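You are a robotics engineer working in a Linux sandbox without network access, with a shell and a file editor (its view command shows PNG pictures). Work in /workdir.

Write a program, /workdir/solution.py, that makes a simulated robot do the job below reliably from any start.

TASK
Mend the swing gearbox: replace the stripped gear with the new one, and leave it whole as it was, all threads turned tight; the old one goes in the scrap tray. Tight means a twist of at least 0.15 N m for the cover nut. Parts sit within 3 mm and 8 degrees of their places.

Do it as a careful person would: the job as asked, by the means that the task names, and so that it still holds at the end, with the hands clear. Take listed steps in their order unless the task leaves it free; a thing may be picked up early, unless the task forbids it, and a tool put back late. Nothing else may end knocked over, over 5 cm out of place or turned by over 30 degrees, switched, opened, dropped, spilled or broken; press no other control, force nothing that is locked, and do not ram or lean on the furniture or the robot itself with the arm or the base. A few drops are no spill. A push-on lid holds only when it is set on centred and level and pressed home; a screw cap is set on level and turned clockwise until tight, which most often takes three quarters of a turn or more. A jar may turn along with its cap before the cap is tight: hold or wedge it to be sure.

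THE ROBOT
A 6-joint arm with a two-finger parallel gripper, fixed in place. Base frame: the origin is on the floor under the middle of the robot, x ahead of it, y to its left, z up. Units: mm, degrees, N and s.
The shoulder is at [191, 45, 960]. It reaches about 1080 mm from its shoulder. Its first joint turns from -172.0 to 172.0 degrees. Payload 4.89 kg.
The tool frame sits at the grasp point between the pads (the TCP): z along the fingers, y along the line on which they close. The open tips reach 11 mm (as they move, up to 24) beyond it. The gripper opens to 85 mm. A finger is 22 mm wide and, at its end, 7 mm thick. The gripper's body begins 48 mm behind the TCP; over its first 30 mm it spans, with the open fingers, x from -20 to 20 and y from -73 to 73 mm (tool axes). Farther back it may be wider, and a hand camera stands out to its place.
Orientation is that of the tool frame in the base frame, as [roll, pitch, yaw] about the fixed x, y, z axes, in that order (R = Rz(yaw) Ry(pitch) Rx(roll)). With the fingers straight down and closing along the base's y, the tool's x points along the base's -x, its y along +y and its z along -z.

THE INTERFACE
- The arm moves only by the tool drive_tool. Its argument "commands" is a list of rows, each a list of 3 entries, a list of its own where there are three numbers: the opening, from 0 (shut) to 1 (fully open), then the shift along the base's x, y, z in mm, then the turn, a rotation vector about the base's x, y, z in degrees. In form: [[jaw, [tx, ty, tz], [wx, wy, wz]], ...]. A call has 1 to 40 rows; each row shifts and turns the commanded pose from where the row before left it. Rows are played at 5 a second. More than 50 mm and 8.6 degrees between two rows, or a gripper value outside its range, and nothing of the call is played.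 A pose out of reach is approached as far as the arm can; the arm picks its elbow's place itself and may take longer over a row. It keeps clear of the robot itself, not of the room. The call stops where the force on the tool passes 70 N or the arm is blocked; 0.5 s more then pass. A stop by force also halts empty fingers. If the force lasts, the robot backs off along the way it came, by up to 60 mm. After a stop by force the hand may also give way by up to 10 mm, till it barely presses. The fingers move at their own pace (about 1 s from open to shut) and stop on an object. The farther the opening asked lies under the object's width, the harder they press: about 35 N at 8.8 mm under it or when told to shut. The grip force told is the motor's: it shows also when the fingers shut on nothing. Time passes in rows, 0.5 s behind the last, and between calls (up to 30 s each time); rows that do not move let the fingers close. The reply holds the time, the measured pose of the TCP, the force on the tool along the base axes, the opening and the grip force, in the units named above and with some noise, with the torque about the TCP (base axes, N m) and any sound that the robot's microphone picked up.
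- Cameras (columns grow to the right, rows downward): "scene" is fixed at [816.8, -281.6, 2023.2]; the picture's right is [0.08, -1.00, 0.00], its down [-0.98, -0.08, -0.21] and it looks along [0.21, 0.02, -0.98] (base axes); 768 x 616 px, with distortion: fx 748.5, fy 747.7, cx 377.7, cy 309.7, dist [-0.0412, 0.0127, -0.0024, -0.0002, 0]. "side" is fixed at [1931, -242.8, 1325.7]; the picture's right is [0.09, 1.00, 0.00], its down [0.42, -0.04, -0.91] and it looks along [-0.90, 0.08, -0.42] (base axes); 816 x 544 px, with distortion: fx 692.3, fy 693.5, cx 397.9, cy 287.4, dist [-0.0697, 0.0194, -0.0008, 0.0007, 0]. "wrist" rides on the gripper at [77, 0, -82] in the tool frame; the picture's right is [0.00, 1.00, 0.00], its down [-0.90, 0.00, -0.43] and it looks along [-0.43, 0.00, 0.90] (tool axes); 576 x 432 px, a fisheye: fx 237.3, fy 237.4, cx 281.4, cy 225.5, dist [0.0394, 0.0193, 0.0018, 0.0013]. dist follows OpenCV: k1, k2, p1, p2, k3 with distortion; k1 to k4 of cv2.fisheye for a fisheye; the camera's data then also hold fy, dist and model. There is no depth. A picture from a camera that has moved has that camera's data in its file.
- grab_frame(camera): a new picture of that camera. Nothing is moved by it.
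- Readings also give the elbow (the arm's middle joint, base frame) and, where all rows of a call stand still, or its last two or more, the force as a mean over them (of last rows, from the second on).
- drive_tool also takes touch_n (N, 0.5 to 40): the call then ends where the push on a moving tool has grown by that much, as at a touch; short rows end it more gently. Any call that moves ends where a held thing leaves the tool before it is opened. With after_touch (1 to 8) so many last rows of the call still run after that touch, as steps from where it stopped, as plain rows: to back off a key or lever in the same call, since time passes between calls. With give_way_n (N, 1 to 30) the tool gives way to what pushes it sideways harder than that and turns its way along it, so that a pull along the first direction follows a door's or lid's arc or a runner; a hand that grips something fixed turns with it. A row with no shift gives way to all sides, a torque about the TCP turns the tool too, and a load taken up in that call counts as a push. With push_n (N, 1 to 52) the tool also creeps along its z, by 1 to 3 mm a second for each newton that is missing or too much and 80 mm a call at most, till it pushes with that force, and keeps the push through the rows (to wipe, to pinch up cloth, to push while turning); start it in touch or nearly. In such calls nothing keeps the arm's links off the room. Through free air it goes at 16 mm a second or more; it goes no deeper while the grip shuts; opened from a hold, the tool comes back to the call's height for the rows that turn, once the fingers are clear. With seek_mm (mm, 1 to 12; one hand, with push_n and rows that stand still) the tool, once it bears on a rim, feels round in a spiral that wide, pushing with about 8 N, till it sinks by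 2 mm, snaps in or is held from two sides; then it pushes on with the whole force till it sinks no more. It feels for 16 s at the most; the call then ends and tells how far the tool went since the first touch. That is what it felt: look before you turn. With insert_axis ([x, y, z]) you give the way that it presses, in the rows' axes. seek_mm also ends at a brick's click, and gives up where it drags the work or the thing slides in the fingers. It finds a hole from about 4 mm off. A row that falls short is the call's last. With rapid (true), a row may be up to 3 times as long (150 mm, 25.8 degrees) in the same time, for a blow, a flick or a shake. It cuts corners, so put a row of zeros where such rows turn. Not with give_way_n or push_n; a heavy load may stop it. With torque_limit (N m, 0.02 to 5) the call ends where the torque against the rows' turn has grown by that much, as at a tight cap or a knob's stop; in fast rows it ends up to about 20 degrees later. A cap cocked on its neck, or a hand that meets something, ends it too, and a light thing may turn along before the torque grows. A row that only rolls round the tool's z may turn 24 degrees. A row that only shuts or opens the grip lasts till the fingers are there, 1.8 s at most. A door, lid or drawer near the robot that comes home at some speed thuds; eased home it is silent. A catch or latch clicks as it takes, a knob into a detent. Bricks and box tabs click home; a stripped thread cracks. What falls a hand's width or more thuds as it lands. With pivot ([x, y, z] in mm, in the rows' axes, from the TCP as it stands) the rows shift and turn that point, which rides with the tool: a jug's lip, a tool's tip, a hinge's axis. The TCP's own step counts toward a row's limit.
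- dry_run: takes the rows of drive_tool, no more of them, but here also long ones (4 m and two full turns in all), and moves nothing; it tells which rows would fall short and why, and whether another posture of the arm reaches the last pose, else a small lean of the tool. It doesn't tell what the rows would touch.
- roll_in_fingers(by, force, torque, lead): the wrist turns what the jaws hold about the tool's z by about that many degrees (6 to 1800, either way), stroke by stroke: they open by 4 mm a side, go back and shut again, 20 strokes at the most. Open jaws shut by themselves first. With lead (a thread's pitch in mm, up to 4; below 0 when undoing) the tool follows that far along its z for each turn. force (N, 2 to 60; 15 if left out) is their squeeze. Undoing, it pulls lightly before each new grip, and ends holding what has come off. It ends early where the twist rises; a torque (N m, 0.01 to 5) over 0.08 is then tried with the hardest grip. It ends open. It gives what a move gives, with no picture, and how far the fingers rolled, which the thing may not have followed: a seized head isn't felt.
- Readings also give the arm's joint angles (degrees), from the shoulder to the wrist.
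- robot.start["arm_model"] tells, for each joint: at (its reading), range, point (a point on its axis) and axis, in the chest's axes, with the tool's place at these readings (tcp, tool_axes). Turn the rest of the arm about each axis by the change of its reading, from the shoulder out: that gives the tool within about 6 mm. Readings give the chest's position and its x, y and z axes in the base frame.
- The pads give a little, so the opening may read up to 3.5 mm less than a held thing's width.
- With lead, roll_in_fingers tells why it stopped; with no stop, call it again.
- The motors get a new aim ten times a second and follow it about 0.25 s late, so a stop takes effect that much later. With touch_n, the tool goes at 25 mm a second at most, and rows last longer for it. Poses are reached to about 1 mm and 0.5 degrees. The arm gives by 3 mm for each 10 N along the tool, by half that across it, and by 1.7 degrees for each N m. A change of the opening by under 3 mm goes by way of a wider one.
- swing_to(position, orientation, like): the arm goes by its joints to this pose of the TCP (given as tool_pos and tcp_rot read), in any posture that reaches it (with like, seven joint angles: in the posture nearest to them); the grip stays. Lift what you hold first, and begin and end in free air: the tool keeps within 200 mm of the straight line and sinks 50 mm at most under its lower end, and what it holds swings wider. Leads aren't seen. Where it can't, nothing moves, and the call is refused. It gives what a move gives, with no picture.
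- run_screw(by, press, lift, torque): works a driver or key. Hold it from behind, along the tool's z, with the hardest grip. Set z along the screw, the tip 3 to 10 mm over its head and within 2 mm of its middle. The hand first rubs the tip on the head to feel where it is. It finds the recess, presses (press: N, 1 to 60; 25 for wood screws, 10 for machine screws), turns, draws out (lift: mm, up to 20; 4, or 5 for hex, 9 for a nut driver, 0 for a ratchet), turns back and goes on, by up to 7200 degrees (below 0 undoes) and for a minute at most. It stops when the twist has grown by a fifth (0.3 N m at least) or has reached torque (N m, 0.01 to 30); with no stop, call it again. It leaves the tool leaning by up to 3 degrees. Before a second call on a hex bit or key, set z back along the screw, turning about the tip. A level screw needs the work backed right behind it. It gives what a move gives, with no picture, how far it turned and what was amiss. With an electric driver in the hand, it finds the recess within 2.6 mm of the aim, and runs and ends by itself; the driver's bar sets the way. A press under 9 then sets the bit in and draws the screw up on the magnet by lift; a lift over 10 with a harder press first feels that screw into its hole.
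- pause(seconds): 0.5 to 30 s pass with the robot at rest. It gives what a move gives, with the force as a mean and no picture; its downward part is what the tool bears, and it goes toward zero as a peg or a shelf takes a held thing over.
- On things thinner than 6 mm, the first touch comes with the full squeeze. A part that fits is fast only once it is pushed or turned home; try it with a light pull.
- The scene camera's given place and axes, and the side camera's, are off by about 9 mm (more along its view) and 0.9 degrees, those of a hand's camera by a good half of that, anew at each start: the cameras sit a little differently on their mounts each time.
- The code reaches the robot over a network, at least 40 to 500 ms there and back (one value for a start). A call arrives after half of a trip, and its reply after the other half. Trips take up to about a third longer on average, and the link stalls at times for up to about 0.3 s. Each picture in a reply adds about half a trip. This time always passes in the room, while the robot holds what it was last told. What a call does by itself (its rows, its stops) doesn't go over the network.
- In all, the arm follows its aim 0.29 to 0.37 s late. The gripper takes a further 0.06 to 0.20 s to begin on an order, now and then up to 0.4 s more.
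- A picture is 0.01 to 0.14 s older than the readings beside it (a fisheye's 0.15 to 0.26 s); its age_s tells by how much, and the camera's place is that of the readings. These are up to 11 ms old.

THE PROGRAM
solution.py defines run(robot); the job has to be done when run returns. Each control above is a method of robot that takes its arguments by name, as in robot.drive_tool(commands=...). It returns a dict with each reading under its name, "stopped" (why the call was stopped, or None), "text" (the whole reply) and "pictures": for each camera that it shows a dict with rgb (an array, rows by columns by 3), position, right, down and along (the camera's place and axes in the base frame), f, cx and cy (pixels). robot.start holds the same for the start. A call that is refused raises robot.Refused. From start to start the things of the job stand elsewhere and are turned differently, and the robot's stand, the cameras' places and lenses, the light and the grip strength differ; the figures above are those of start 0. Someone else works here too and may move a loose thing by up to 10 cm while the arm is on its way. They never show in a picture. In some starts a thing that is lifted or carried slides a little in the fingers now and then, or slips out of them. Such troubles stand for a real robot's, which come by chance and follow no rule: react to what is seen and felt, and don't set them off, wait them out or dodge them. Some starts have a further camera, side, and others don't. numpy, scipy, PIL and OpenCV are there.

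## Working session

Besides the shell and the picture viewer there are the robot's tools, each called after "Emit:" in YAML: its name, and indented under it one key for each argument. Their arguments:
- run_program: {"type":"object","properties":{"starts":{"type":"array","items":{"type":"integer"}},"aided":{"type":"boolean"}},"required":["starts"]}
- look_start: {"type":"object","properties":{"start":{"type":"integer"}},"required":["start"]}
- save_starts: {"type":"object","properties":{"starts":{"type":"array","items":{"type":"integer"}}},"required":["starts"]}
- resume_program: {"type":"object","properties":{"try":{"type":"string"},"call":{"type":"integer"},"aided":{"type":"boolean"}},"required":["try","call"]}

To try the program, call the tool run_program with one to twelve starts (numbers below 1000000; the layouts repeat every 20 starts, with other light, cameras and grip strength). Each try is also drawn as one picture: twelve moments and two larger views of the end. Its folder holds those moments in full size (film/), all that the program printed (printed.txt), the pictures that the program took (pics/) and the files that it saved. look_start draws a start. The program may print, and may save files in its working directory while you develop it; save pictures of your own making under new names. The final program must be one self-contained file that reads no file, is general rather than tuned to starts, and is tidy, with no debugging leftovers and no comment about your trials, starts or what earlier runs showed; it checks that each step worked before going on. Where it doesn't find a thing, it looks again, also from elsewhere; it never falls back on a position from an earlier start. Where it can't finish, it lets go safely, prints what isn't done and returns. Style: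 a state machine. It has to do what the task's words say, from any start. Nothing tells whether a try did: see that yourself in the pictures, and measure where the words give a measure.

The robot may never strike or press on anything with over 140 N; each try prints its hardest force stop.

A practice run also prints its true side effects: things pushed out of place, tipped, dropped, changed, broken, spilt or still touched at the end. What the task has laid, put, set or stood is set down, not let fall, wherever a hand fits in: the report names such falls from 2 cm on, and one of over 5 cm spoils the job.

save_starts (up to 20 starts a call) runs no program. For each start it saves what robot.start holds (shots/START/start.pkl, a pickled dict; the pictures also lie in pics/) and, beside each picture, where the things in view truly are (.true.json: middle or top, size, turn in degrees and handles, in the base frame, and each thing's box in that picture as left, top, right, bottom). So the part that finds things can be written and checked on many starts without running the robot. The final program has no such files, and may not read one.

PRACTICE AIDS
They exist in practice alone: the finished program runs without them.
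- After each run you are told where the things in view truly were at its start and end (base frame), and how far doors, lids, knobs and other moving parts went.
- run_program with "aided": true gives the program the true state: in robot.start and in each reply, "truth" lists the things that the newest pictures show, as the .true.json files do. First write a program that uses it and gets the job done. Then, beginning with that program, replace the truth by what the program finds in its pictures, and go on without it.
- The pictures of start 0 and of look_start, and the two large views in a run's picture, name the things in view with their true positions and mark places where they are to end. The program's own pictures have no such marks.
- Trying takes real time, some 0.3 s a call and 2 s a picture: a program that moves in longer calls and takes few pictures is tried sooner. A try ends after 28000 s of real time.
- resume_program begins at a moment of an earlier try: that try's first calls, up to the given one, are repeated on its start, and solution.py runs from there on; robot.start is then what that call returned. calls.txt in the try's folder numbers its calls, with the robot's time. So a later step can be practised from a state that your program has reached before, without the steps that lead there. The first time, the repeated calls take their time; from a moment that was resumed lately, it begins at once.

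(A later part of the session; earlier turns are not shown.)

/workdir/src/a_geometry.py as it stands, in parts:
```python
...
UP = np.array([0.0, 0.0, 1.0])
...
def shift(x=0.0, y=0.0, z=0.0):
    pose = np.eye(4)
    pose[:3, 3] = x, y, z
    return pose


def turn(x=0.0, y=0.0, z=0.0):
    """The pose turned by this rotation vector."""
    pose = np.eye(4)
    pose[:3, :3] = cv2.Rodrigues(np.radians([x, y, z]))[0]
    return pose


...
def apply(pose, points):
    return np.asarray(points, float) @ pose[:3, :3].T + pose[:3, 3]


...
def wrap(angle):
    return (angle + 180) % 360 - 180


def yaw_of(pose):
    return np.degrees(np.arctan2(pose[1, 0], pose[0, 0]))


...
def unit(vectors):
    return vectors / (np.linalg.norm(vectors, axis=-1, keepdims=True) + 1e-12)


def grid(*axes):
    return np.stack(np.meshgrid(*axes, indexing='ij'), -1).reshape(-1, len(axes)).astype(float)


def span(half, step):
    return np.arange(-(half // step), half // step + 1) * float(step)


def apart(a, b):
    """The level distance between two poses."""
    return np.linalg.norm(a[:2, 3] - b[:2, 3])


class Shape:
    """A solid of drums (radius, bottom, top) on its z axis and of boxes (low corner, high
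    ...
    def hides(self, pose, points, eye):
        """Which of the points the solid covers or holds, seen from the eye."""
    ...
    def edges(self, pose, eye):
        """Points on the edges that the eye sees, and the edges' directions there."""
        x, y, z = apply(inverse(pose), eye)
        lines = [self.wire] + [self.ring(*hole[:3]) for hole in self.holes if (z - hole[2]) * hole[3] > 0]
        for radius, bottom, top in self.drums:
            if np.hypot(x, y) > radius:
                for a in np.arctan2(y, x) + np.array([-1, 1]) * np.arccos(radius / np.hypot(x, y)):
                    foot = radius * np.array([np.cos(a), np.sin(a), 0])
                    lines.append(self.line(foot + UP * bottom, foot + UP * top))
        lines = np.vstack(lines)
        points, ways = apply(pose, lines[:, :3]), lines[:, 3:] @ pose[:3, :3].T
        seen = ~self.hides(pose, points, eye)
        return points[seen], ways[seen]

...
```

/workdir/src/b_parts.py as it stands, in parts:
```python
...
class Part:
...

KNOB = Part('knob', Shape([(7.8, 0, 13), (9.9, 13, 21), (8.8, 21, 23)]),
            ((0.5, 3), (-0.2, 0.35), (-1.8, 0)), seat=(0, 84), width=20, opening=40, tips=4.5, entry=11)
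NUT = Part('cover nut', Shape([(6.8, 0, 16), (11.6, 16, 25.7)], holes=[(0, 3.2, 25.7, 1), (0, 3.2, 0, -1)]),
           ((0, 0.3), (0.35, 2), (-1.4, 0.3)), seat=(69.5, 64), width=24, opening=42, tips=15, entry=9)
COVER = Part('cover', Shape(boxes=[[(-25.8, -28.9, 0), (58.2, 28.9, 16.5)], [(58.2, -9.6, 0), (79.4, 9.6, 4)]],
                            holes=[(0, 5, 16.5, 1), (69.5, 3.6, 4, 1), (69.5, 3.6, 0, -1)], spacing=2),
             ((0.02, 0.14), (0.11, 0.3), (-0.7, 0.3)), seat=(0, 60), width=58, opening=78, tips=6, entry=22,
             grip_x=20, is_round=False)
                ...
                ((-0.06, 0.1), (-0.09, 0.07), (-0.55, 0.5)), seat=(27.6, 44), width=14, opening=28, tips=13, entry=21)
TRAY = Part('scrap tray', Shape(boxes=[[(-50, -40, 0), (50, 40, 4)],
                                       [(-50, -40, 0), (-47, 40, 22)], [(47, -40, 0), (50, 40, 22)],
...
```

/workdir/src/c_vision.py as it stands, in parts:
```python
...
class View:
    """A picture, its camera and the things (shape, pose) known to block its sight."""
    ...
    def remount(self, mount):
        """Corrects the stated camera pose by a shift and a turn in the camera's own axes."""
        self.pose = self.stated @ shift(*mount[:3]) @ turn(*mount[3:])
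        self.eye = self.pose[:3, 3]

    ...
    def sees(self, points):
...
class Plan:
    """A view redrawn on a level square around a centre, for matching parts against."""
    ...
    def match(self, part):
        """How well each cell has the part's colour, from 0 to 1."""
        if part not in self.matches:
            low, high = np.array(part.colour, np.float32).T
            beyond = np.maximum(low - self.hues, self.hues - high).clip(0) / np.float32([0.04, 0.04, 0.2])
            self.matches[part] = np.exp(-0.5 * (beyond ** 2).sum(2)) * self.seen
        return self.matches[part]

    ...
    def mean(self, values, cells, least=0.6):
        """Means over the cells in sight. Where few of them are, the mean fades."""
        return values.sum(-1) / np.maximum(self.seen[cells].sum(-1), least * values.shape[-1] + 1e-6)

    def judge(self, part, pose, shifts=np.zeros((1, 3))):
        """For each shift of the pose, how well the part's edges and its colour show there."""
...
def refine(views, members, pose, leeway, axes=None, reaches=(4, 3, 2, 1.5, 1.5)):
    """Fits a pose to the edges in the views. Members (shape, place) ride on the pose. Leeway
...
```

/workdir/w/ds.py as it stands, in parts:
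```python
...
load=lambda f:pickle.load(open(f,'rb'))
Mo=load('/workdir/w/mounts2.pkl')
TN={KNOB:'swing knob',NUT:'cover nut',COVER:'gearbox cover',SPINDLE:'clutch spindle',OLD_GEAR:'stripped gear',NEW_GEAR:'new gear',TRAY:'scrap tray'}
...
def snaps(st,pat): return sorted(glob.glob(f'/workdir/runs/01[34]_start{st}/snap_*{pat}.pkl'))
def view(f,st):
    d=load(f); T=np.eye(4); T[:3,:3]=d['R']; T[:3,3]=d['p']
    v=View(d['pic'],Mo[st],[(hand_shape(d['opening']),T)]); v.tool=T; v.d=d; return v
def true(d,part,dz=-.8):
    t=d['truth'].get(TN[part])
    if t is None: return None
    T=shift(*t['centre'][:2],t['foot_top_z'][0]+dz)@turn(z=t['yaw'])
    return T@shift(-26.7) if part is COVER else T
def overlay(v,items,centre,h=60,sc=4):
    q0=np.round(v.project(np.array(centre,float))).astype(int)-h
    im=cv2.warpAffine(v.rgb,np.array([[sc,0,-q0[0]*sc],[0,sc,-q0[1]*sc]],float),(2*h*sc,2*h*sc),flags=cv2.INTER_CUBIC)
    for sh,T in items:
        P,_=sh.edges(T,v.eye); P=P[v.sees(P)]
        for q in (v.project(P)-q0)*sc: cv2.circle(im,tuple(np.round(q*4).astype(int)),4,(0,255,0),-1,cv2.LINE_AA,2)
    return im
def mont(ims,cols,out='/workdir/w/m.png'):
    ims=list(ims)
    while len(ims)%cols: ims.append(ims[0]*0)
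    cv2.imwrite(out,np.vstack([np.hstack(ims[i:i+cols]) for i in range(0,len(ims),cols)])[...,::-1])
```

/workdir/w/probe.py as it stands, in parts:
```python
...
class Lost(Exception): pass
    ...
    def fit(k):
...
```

View /workdir/w/m.png

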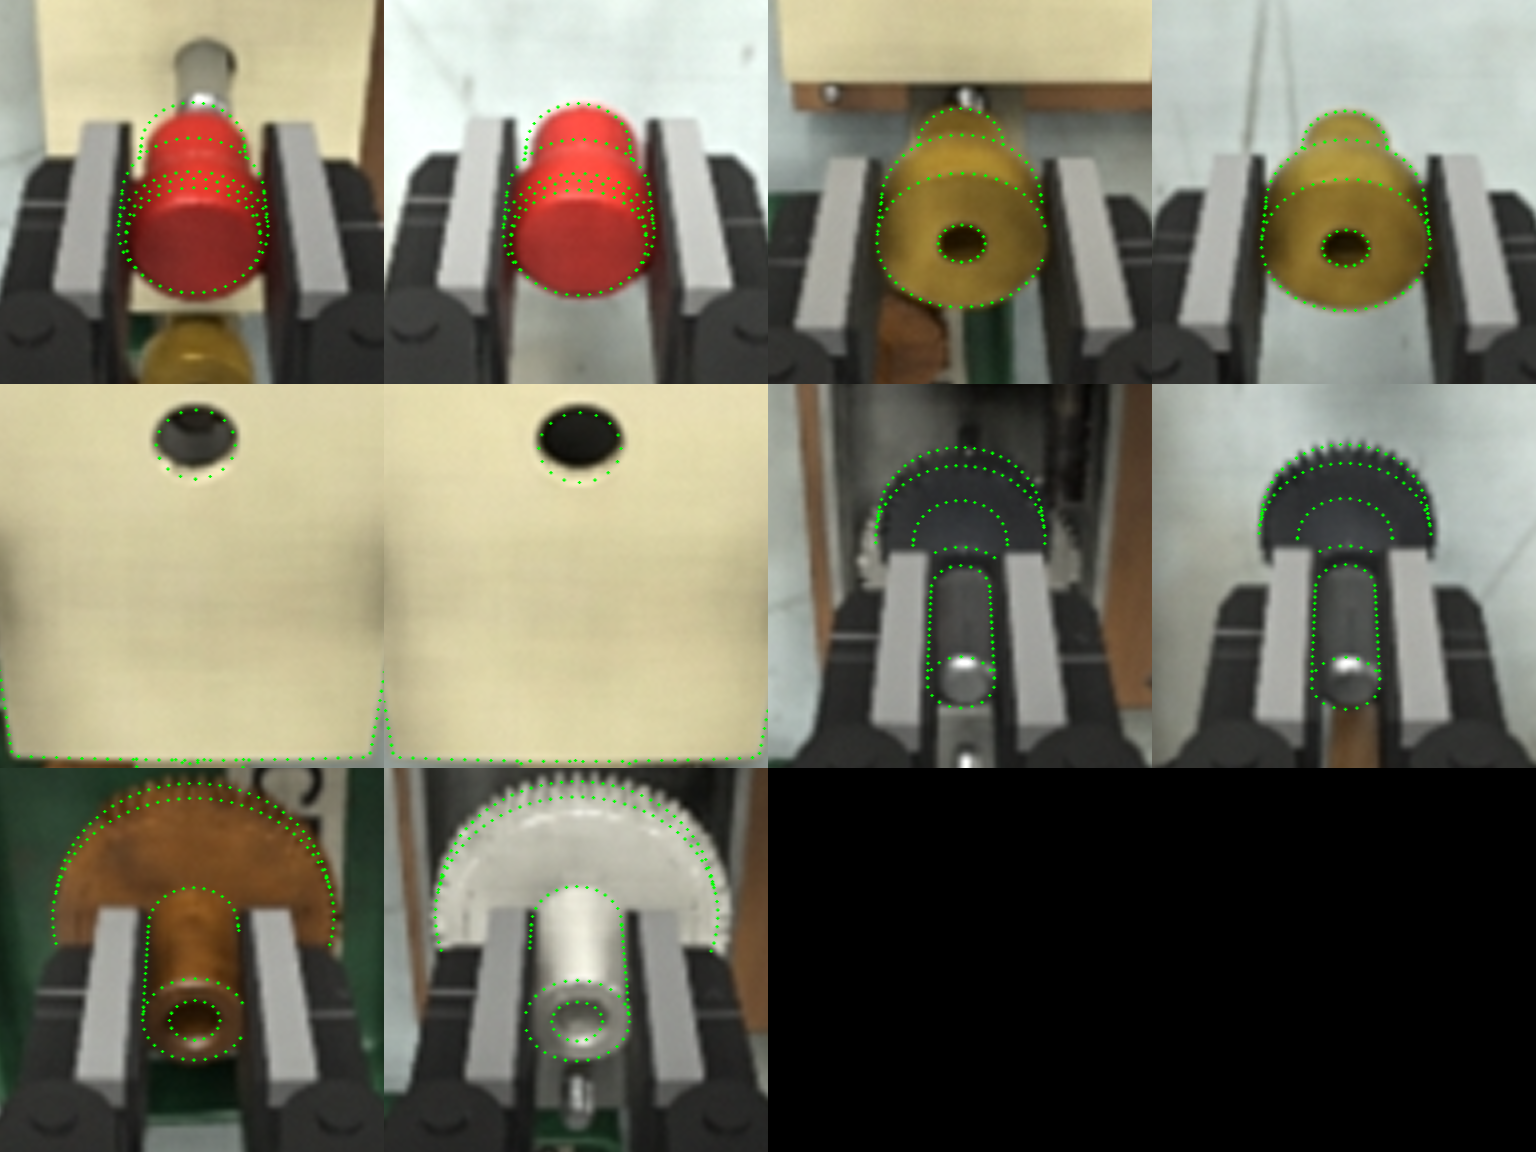

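```bash
cd /workdir/w; cat > t3.py <<'E'
from ds import *
for part,names in ((KNOB,0),(SPINDLE,0),(NUT,0),(TRAY,0)):
    L=[]
    for st in (0,1,3,5,7,8,10,11,14):
        for f in snaps(st,'_grip'):
            d=load(f)
            if TN[part] not in d['seen']: continue
            T=true(d,part); e=d['pic']['position']-apply(T,part.shape.middle); r=np.linalg.norm(e)
            L.append((np.degrees(np.arccos(e[2]/r))/r,f,st))
    L.sort(reverse=True); ims=globals().setdefault('ims',[]); k=0
    for _,f,st in L:
        v=view(f,st); T=true(v.d,part)
        if v.sees(apply(T,part.shape.wire[:,:3])).mean()<.99: continue
        s,P=fit(Plan(v,T[:3,3]+10,90),part,T,(2,2,0,0,0,0))
        if s<.45: continue
        h,sc=(32,6) if part is not TRAY else (96,2)
        ims+= [overlay(v,[],apply(P,part.shape.middle),h,sc),overlay(v,[(part.shape,P)],apply(P,part.shape.middle),h,sc)]; k+=1
        if k==2: break
mont(ims,4)
E
python3 t3.py
```

```text
(no output)
```

View /workdir/w/m.png

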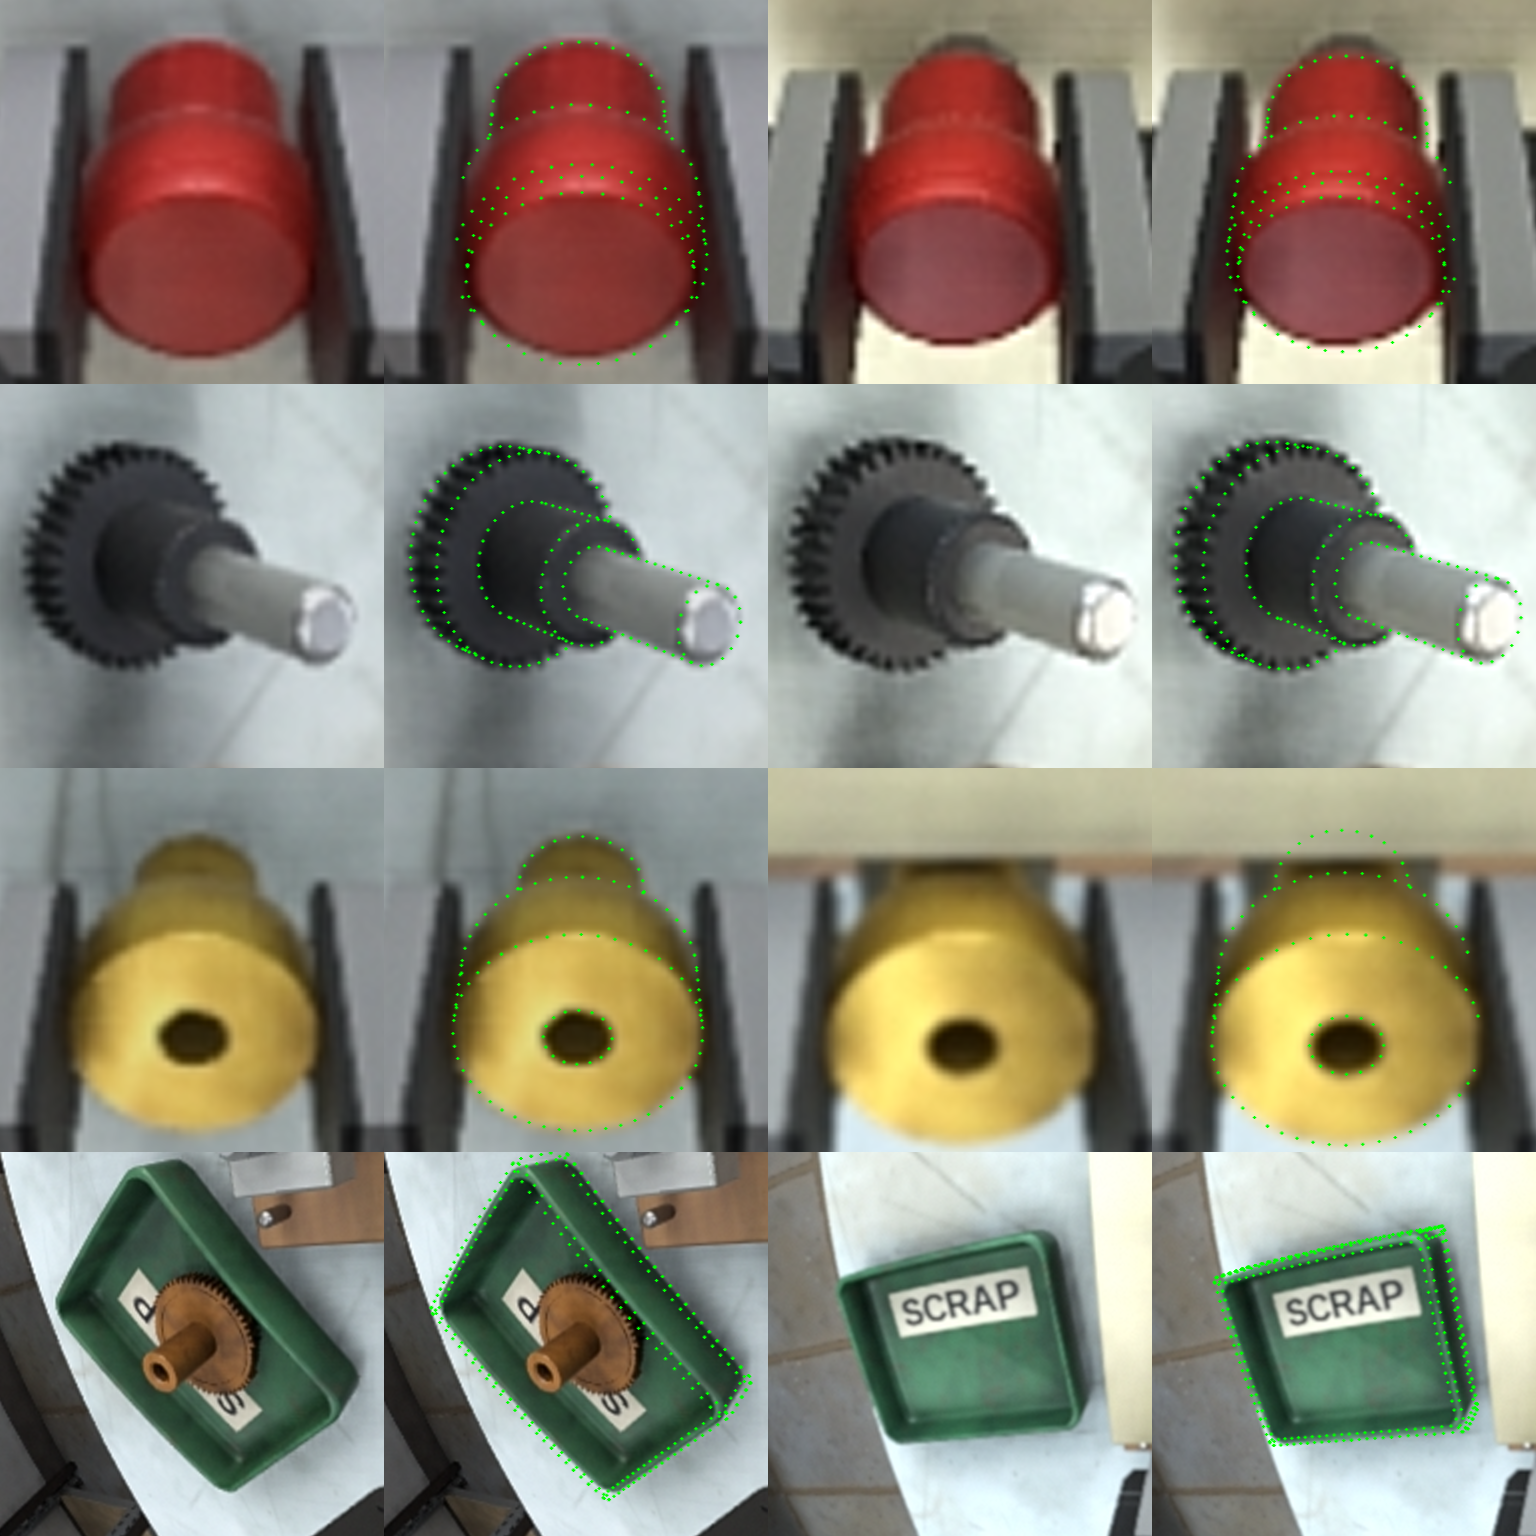

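```bash
cd /workdir; python3 - <<'E'
s=open('src/b_parts.py').read()
s=s.replace("Shape([(7.8, 0, 13), (9.9, 13, 21), (8.8, 21, 23)])","Shape([(7.7, 0, 13.5), (9.4, 13.5, 22)])")
s=s.replace("holes=[(0, 5, 16.5, 1),","holes=[(0, 5, 15.2, 1),")
i=s.index("TRAY = Part")
s=s[:i]+'''TRAY = Part('scrap tray', Shape(boxes=[[(-49, -39, 0), (49, 39, 21)]], spacing=3),
            ((-1, -0.18), (0.08, 0.5), (-2.5, -0.4)), is_round=False)

BOARD = Shape(boxes=[[(-150, -42, 0), (103, 69, 8)]], spacing=4)
GEARBOX = Shape(boxes=[[(-25, -27, 8), (57, 27, 65)], [(57, -11, 8), (82, 11, 60)], [(66, -4, 60), (73, 4, 72)],
                       [(-137, -36, 8), (-47, 62, 97)], [(-180, 6, 44), (-25, 30, 64)], [(86, -36, 8), (98, -24, 22)]],
                spacing=4)
TRAY_FLOOR, BOARD_TOP = 4, 8
BENCH_GUESS = 760


def seat_of(part):
    return shift(part.seat[0], 0, part.seat[1])
'''
open('src/b_parts.py','w').write(s)
s=open('src/c_vision.py').read()
s=s.replace("""        lines = [self.wire] + [self.ring""","""        lines = [self.wire] + [self.ring""")
s+='''

def spot_gearbox(view, centre, half, pitch):
    """The best match for the closed gearbox: a red knob on a cream cover, beside a brass nut."""
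    plan = Plan(view, centre + UP * 105, half, pitch)
    red = plan.match(KNOB)
    spots = cv2.GaussianBlur(red, (0, 0), 5 / pitch) - 2 * cv2.GaussianBlur(red, (0, 0), 16 / pitch)
    spots[spots < cv2.dilate(spots, np.ones((9, 9)))] = 0
    shifts = grid(span(4, 2), span(4, 2), [0])
    best = 0, None
    for index in np.argsort(-spots.ravel())[:8]:
        for yaw in range(0, 360, 8) if spots.flat[index] > 0.05 else ():
            pose = shift(*plan.points[index, :2], centre[2]) @ turn(z=yaw)
            scores = sum(plan.judge(part, pose @ seat_of(part), shifts) for part in (KNOB, COVER, NUT)) / 3
            if scores.max() > best[0]:
                best = scores.max(), shift(*shifts[scores.argmax()]) @ pose
    return best


def calibrate(views, centre):
    """How the hand camera sits on its mount, from details that several views share."""
    features = []
    for view in views:
        plan = Plan(view, centre, 260)
        grey = plan.rgb.mean(2).astype(np.uint8)
        keys, codes = cv2.SIFT_create(1500, contrastThreshold=0.012).detectAndCompute(
            grey, cv2.erode(plan.seen.astype(np.uint8), np.ones((15, 15))))
        small = [k for k, key in enumerate(keys) if key.size < 12]
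        if len(small) > 10:
            points = centre + [(keys[k].pt[1] - 260, keys[k].pt[0] - 260, 0) for k in small]
            features.append((view, points, unit(points - view.eye) @ view.pose[:3, :3], codes[small]))
    pairs = []
    for (one, points, rays, codes), (other, points2, rays2, codes2) in itertools.combinations(features, 2):
        if np.linalg.norm(one.eye - other.eye) > 25:
            pairs += [(one.stated, rays[a.queryIdx], other.stated, rays2[a.trainIdx])
                      for a, b in cv2.BFMatcher().knnMatch(codes, codes2, k=2)
                      if a.distance < 0.75 * b.distance and np.linalg.norm(points[a.queryIdx] - points2[a.trainIdx]) < 70]
    if len(pairs) < 100:
        return None
    cameras, rays, cameras2, rays2 = (np.array(column) for column in zip(*pairs))

    def misses(mount):
        """By how many pixels the two rays of each pair fail to meet."""
        correction = shift(*mount[:3]) @ turn(*mount[3:])
        a, b = cameras @ correction, cameras2 @ correction
        ray_a, ray_b = np.einsum('nij,nj->ni', a[:, :3, :3], rays), np.einsum('nij,nj->ni', b[:, :3, :3], rays2)
        base = (b - a)[:, :3, 3]
        plane_a, plane_b = np.cross(base, ray_a), np.cross(base, ray_b)
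        return views[0].focal[0] * (plane_a * ray_b).sum(1) / np.sqrt((plane_a ** 2 + plane_b ** 2).sum(1))

    mount = np.zeros(6)
    for scale in (4, 1.2, 0.4):
        mount = least_squares(misses, mount, loss='cauchy', f_scale=scale).x
    return mount if (np.abs(misses(mount)) < 0.6).mean() > 0.4 else None


def measure_gearbox(views, guess):
    """The gearbox's pose from all views, and how well they bear it out."""
    parts = KNOB, COVER, NUT
    plans = [Plan(view, apply(guess, (30, 0, 80)), 140) for view in views]
    pose = guess
    for half, step in ((20, 4), (4, 1.5)):
        shifts = grid(span(half, step), span(half, step), span(2 * half, step))
        scores = sum(plan.judge(part, pose @ seat_of(part), shifts) for plan in plans for part in parts)
        pose = shift(*shifts[scores.argmax()]) @ pose
    pose = refine(views, [(part.shape, seat_of(part)) for part in parts], pose, (5, 5, 5, 0, 0, 8),
                  reaches=(7, 5, 4, 3, 2, 1.5, 1.5))
    return np.mean([plan.judge(part, pose @ seat_of(part)) for plan in plans for part in parts]), pose
'''
open('src/c_vision.py','w').write(s)
s=open('src/a_geometry.py').read()
s=s.replace("""        lines = np.vstack(lines)
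        points, ways = apply(pose, lines[:, :3]), lines[:, 3:] @ pose[:3, :3].T
        seen = ~self.hides(pose, points, eye)
        return points[seen], ways[seen]""","""        lines = np.vstack(lines)
        points, ways = apply(pose, lines[:, :3]), lines[:, 3:] @ pose[:3, :3].T
        seen = ~self.hides(pose, points, eye)
        return points[seen], ways[seen]""")
open('src/a_geometry.py','w').write(s)
s=open('src/b_parts.py').read()
s=s.replace("holes=[(0, 5, 15.2, 1),","holes=[(0, 5, 16.5, 1),")
open('src/b_parts.py','w').write(s)
E
cat > w/t4.py <<'E'
from ds import *
import json
for st in range(20):
    s=load(f'/workdir/shots/{st}/start.pkl'); tr={}
    for f in glob.glob(f'/workdir/shots/{st}/pics/*.true.json'):
        j=json.load(open(f)); j=j.get('things',j) if isinstance(j,dict) else j
        tr.update({t['name']:t for t in j})
    T=true(dict(truth=tr),COVER); out=[]
    for cam in ('scene','side','wrist'):
        t=time.time(); sc,P=spot_gearbox(View(s['pictures'][cam]),np.array([350,0,760.]),1000,2)
        out.append(f'{cam} {sc:.2f} '+('none' if P is None else f'{apart(P,T):6.0f} {wrap(yaw_of(P)-yaw_of(T)):5.0f}')+f' {time.time()-t:.1f}s')
    print(st,' | '.join(out))
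E
cat > w/t5.py <<'E'
from ds import *
out={}
for st in range(16):
    V=[view(f,st) for f in snaps(st,'cal')]; T=true(V[0].d,COVER); T[2,3]=760
    for v in V: v.remount(np.zeros(6))
    t=time.time(); s0,g=spot_gearbox(V[0],T[:3,3]+[20,-10,0],200,1.5); m=calibrate(V,g[:3,3]+[0,0,5]); t1=time.time()-t
    for v in V: v.remount(m)
    s,P=measure_gearbox(V,g); out[st]=(m,P)
    K=np.mean([true(V[0].d,p)[:3,3]-T[:3,0]*p.seat[0] for p in (KNOB,NUT,COVER)],0); K[2]=760
    print(st,round(s0,2),m-Mo[st],round(s,2),(P[:3,3]-K)@T[:3,:3],round(wrap(yaw_of(P)-yaw_of(T)),2),round(t1,1),round(time.time()-t,1))
pickle.dump(out,open('fits.pkl','wb'))
E
cd w; (python3 t4.py > t4.txt 2>&1 &) ; python3 t5.py; sleep 20; cat t4.txt
```

```text
0 0.69 [ 0.06  0.22 -0.05  0.04 -0.01  0.  ] 0.91 [ 0.04  0.78 -1.28] -0.18 7.1 10.1
1 0.87 [ 0.02  0.04  0.04 -0.   -0.    0.01] 0.94 [-0.24 -0.41 -1.11] 0.12 5.7 9.3
2 0.81 [ 0.   -0.06  0.01 -0.01  0.   -0.01] 0.91 [-0.02  0.3  -0.99] -0.14 7.5 11.6
3 0.85 [ 0.11  0.03  0.05  0.   -0.02  0.02] 0.89 [-0.55 -0.21 -0.87] -0.05 6.4 10.0
4 0.64 [ 0.02  0.33  0.04  0.03  0.02 -0.07] 0.87 [ 0.35  0.01 -0.63] 0.13 7.1 10.6
5 0.64 [-0.02  0.21  0.35  0.03 -0.01  0.  ] 0.93 [ 0.48  0.22 -0.82] -0.1 6.8 10.0
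6 0.83 [-0.02  0.28  0.06  0.03  0.01 -0.01] 0.92 [ 0.32  0.37 -0.85] -0.03 5.8 10.1
7 0.73 [ 0.01  0.07 -0.2  -0.   -0.    0.03] 0.9 [-0.4   1.02 -0.51] -0.04 6.5 10.3
8 0.76 [ 0.06  0.19  0.09  0.03 -0.01  0.01] 0.92 [-0.46 -0.06 -1.02] 0.01 6.8 10.5
9 0.7 [-0.01  0.01 -0.27  0.   -0.01  0.04] 0.88 [ 0.42  0.78 -1.1 ] -0.7 5.6 8.8
10 0.69 [ 0.01  0.01  0.05 -0.   -0.01  0.01] 0.93 [ 0.74  0.3  -0.8 ] -0.02 6.9 10.6
11 0.65 [-0.1   0.1  -0.03  0.    0.02 -0.02] 0.93 [ 0.1   0.61 -0.62] -0.04 8.9 13.2
12 0.77 [ 0.06 -0.02 -0.07 -0.01 -0.02  0.04] 0.95 [-0.01  0.25 -0.62] -0.0 7.4 11.9
13 0.79 [ 0.07  0.18  0.29  0.04  0.   -0.03] 0.91 [ 0.27  0.29 -0.78] -0.05 5.3 9.1
14 0.65 [ 0.19  0.1  -0.27  0.01 -0.03  0.  ] 0.91 [-0.62  0.51 -1.07] 0.11 6.1 9.7
15 0.77 [ 0.04  0.15 -0.09  0.02 -0.01  0.04] 0.93 [ 0.57 -0.4  -0.97] 0.2 6.1 9.5
```

```bash
cd /workdir/w; sleep 45; cat t4.txt; cat > t6.py <<'E'
from ds import *
F=load('fits.pkl'); ims=[]
for st,n in [(1,'cal'),(11,'cal')]:
    for f in snaps(st,n)[1:7]:
        v=view(f,st); G=F[st][1]; ims.append(overlay(v,[(GEARBOX,G),(BOARD,G)],apply(G,(-25,10,50)),190,1))
for st in (1,5,11,8):
    v=view(snaps(st,'empty')[0],st); G=F[st][1]; ims.append(overlay(v,[(GEARBOX,G),(BOARD,G)],apply(G,(-25,10,50)),190,1))
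mont(ims,4)
E
python3 t6.py
```

```text
(no output)
```

View /workdir/w/m.png

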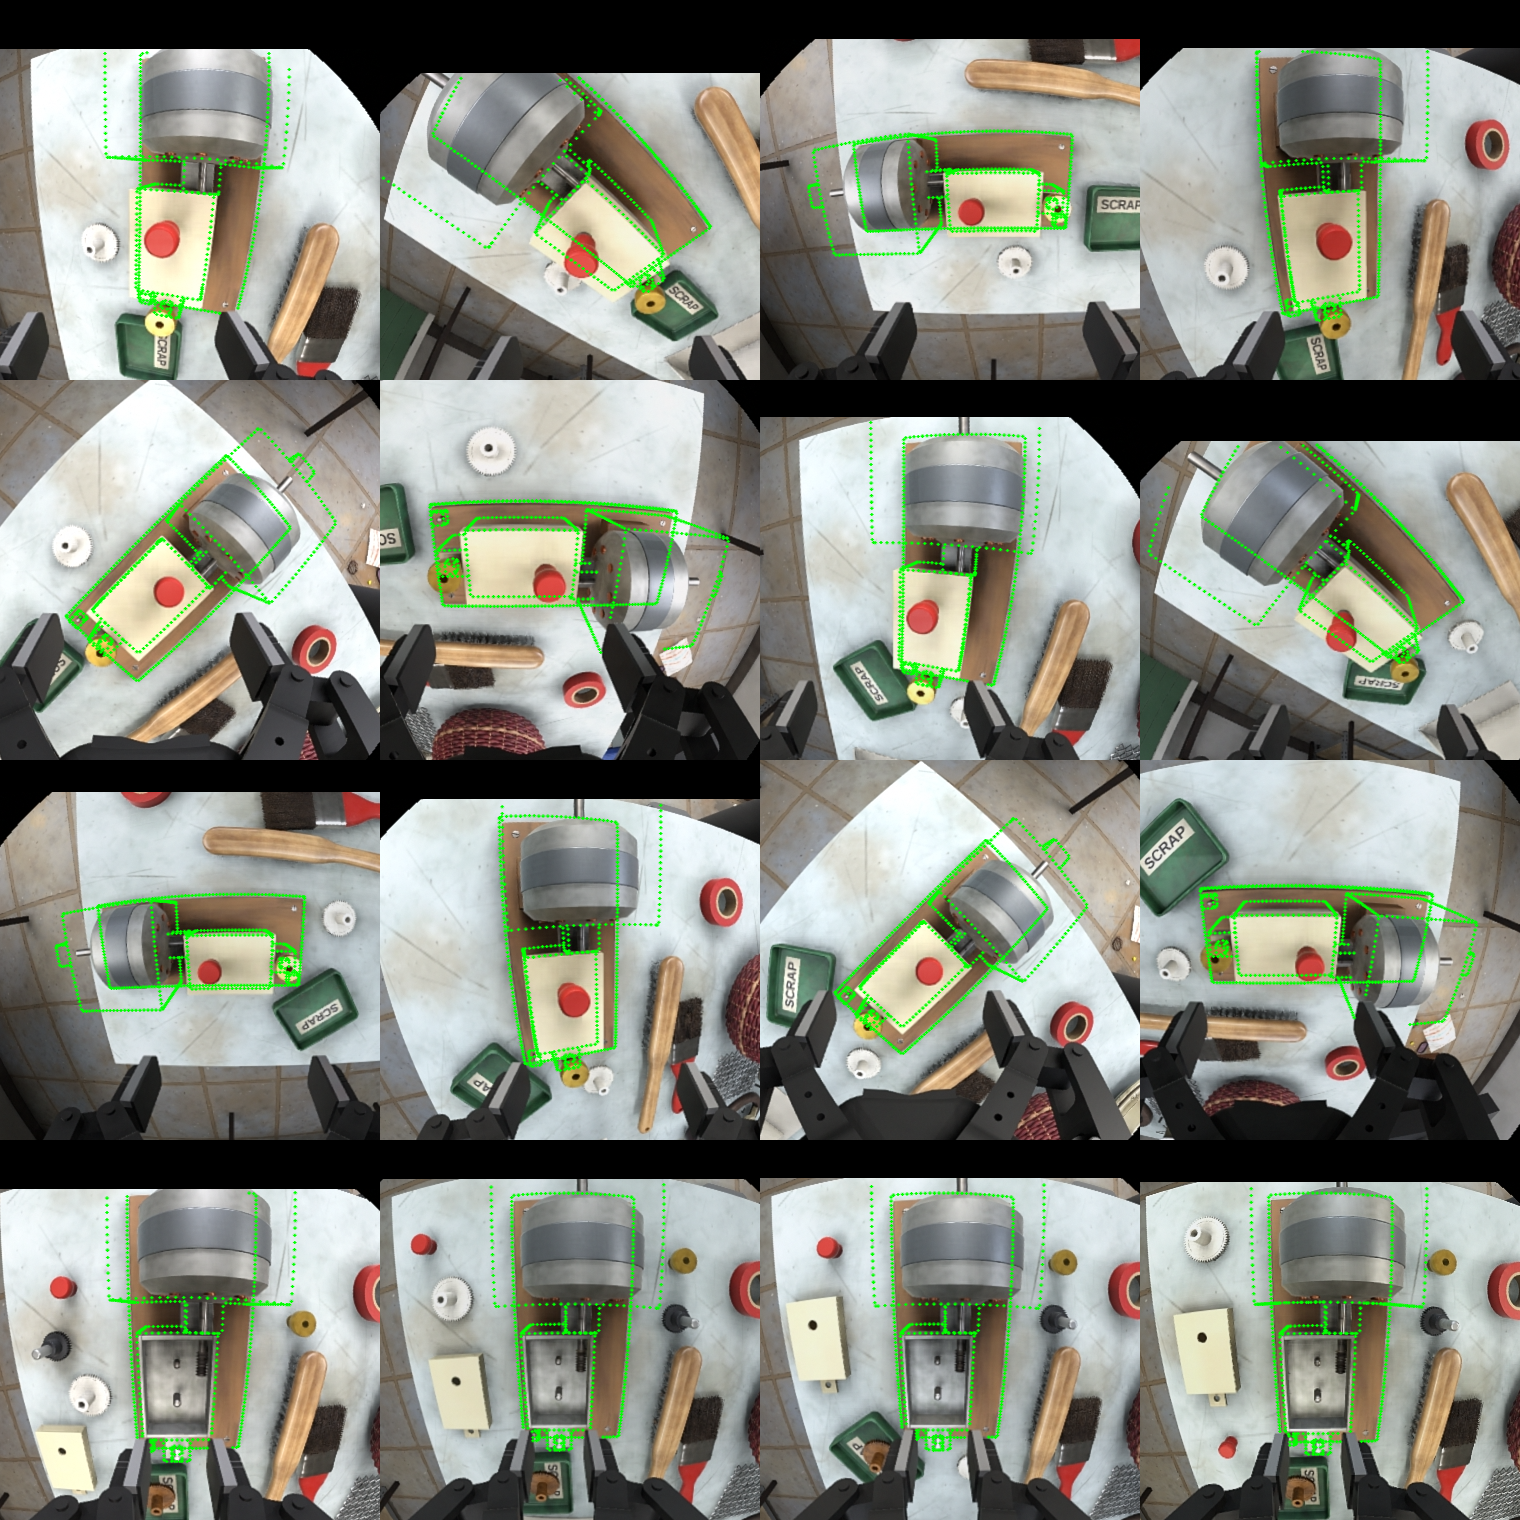

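```bash
cd /workdir/w; sleep 100; cat t4.txt; pgrep -f t4.py
```

```text
0 scene 0.82     15     3 5.9s | side 0.59     27     3 5.0s | wrist 0.25     37    -5 2.8s
1 scene 0.59     26    -5 4.4s | side 0.51     24    -5 4.0s | wrist 0.63      6     3 5.3s
2 scene 0.77     17    -2 4.9s | side 0.31      9    -2 5.1s | wrist 0.64      7    -2 5.3s
3 scene 0.99     36     0 5.3s | side 0.24     59     0 4.5s | wrist 0.64      7     0 5.3s
4 scene 0.80      6     3 3.7s | side 0.60      6     3 3.9s | wrist 0.46      3     3 5.0s
5 scene 0.83     14     3 3.8s | side 0.56      2     3 5.4s | wrist 0.41      8     3 5.6s
6 scene 0.82     12     3 4.5s | side 0.22     46     3 4.6s | wrist 0.60      4     3 4.4s
7 scene 0.88      7     3 4.2s | side 0.38     20     3 4.9s | wrist 0.50      9    -5 4.4s
8 scene 0.79      6    -2 4.4s | side 0.43     14    -2 4.9s | wrist 0.38      3     6 5.0s
9 scene 0.67      8    -5 4.6s | side 0.30     18    -5 5.0s | wrist 0.30     12   163 4.5s
10 scene 0.75     16    -5 5.4s | side 0.34     41     3 4.0s | wrist 0.58      5     3 5.3s
11 scene 0.84     30    -2 3.9s | side 0.28     22    -2 4.1s | wrist 0.49     24    -2 4.7s
12 scene 0.91     20    -2 3.7s | side 0.26     48    -2 3.4s | wrist 0.51     10     6 3.9s
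13 scene 0.50     16     3 3.8s | side 0.22     31     3 4.2s | wrist 0.16     12     3 4.9s
14 scene 0.76      2     3 4.5s | side 0.15     36     3 4.6s | wrist 0.00 none 4.9s
15 scene 0.65     16    -5 4.7s | side 0.39     20     3 4.7s | wrist 0.20      4    91 4.3s
16 scene 0.81     16     3 5.0s | side 0.45     14     3 4.9s | wrist 0.39      6     3 4.8s
17 scene 0.69     13    -5 4.4s | side 0.51     15     3 4.7s | wrist 0.61      5     3 5.2s
18 scene 0.78     13    -5 4.4s | side 0.37     24     3 4.4s | wrist 0.08    184  -125 3.8s
19 scene 0.71     20     3 3.7s | side 0.51     13     3 3.8s | wrist 0.62      6     3 3.6s
```

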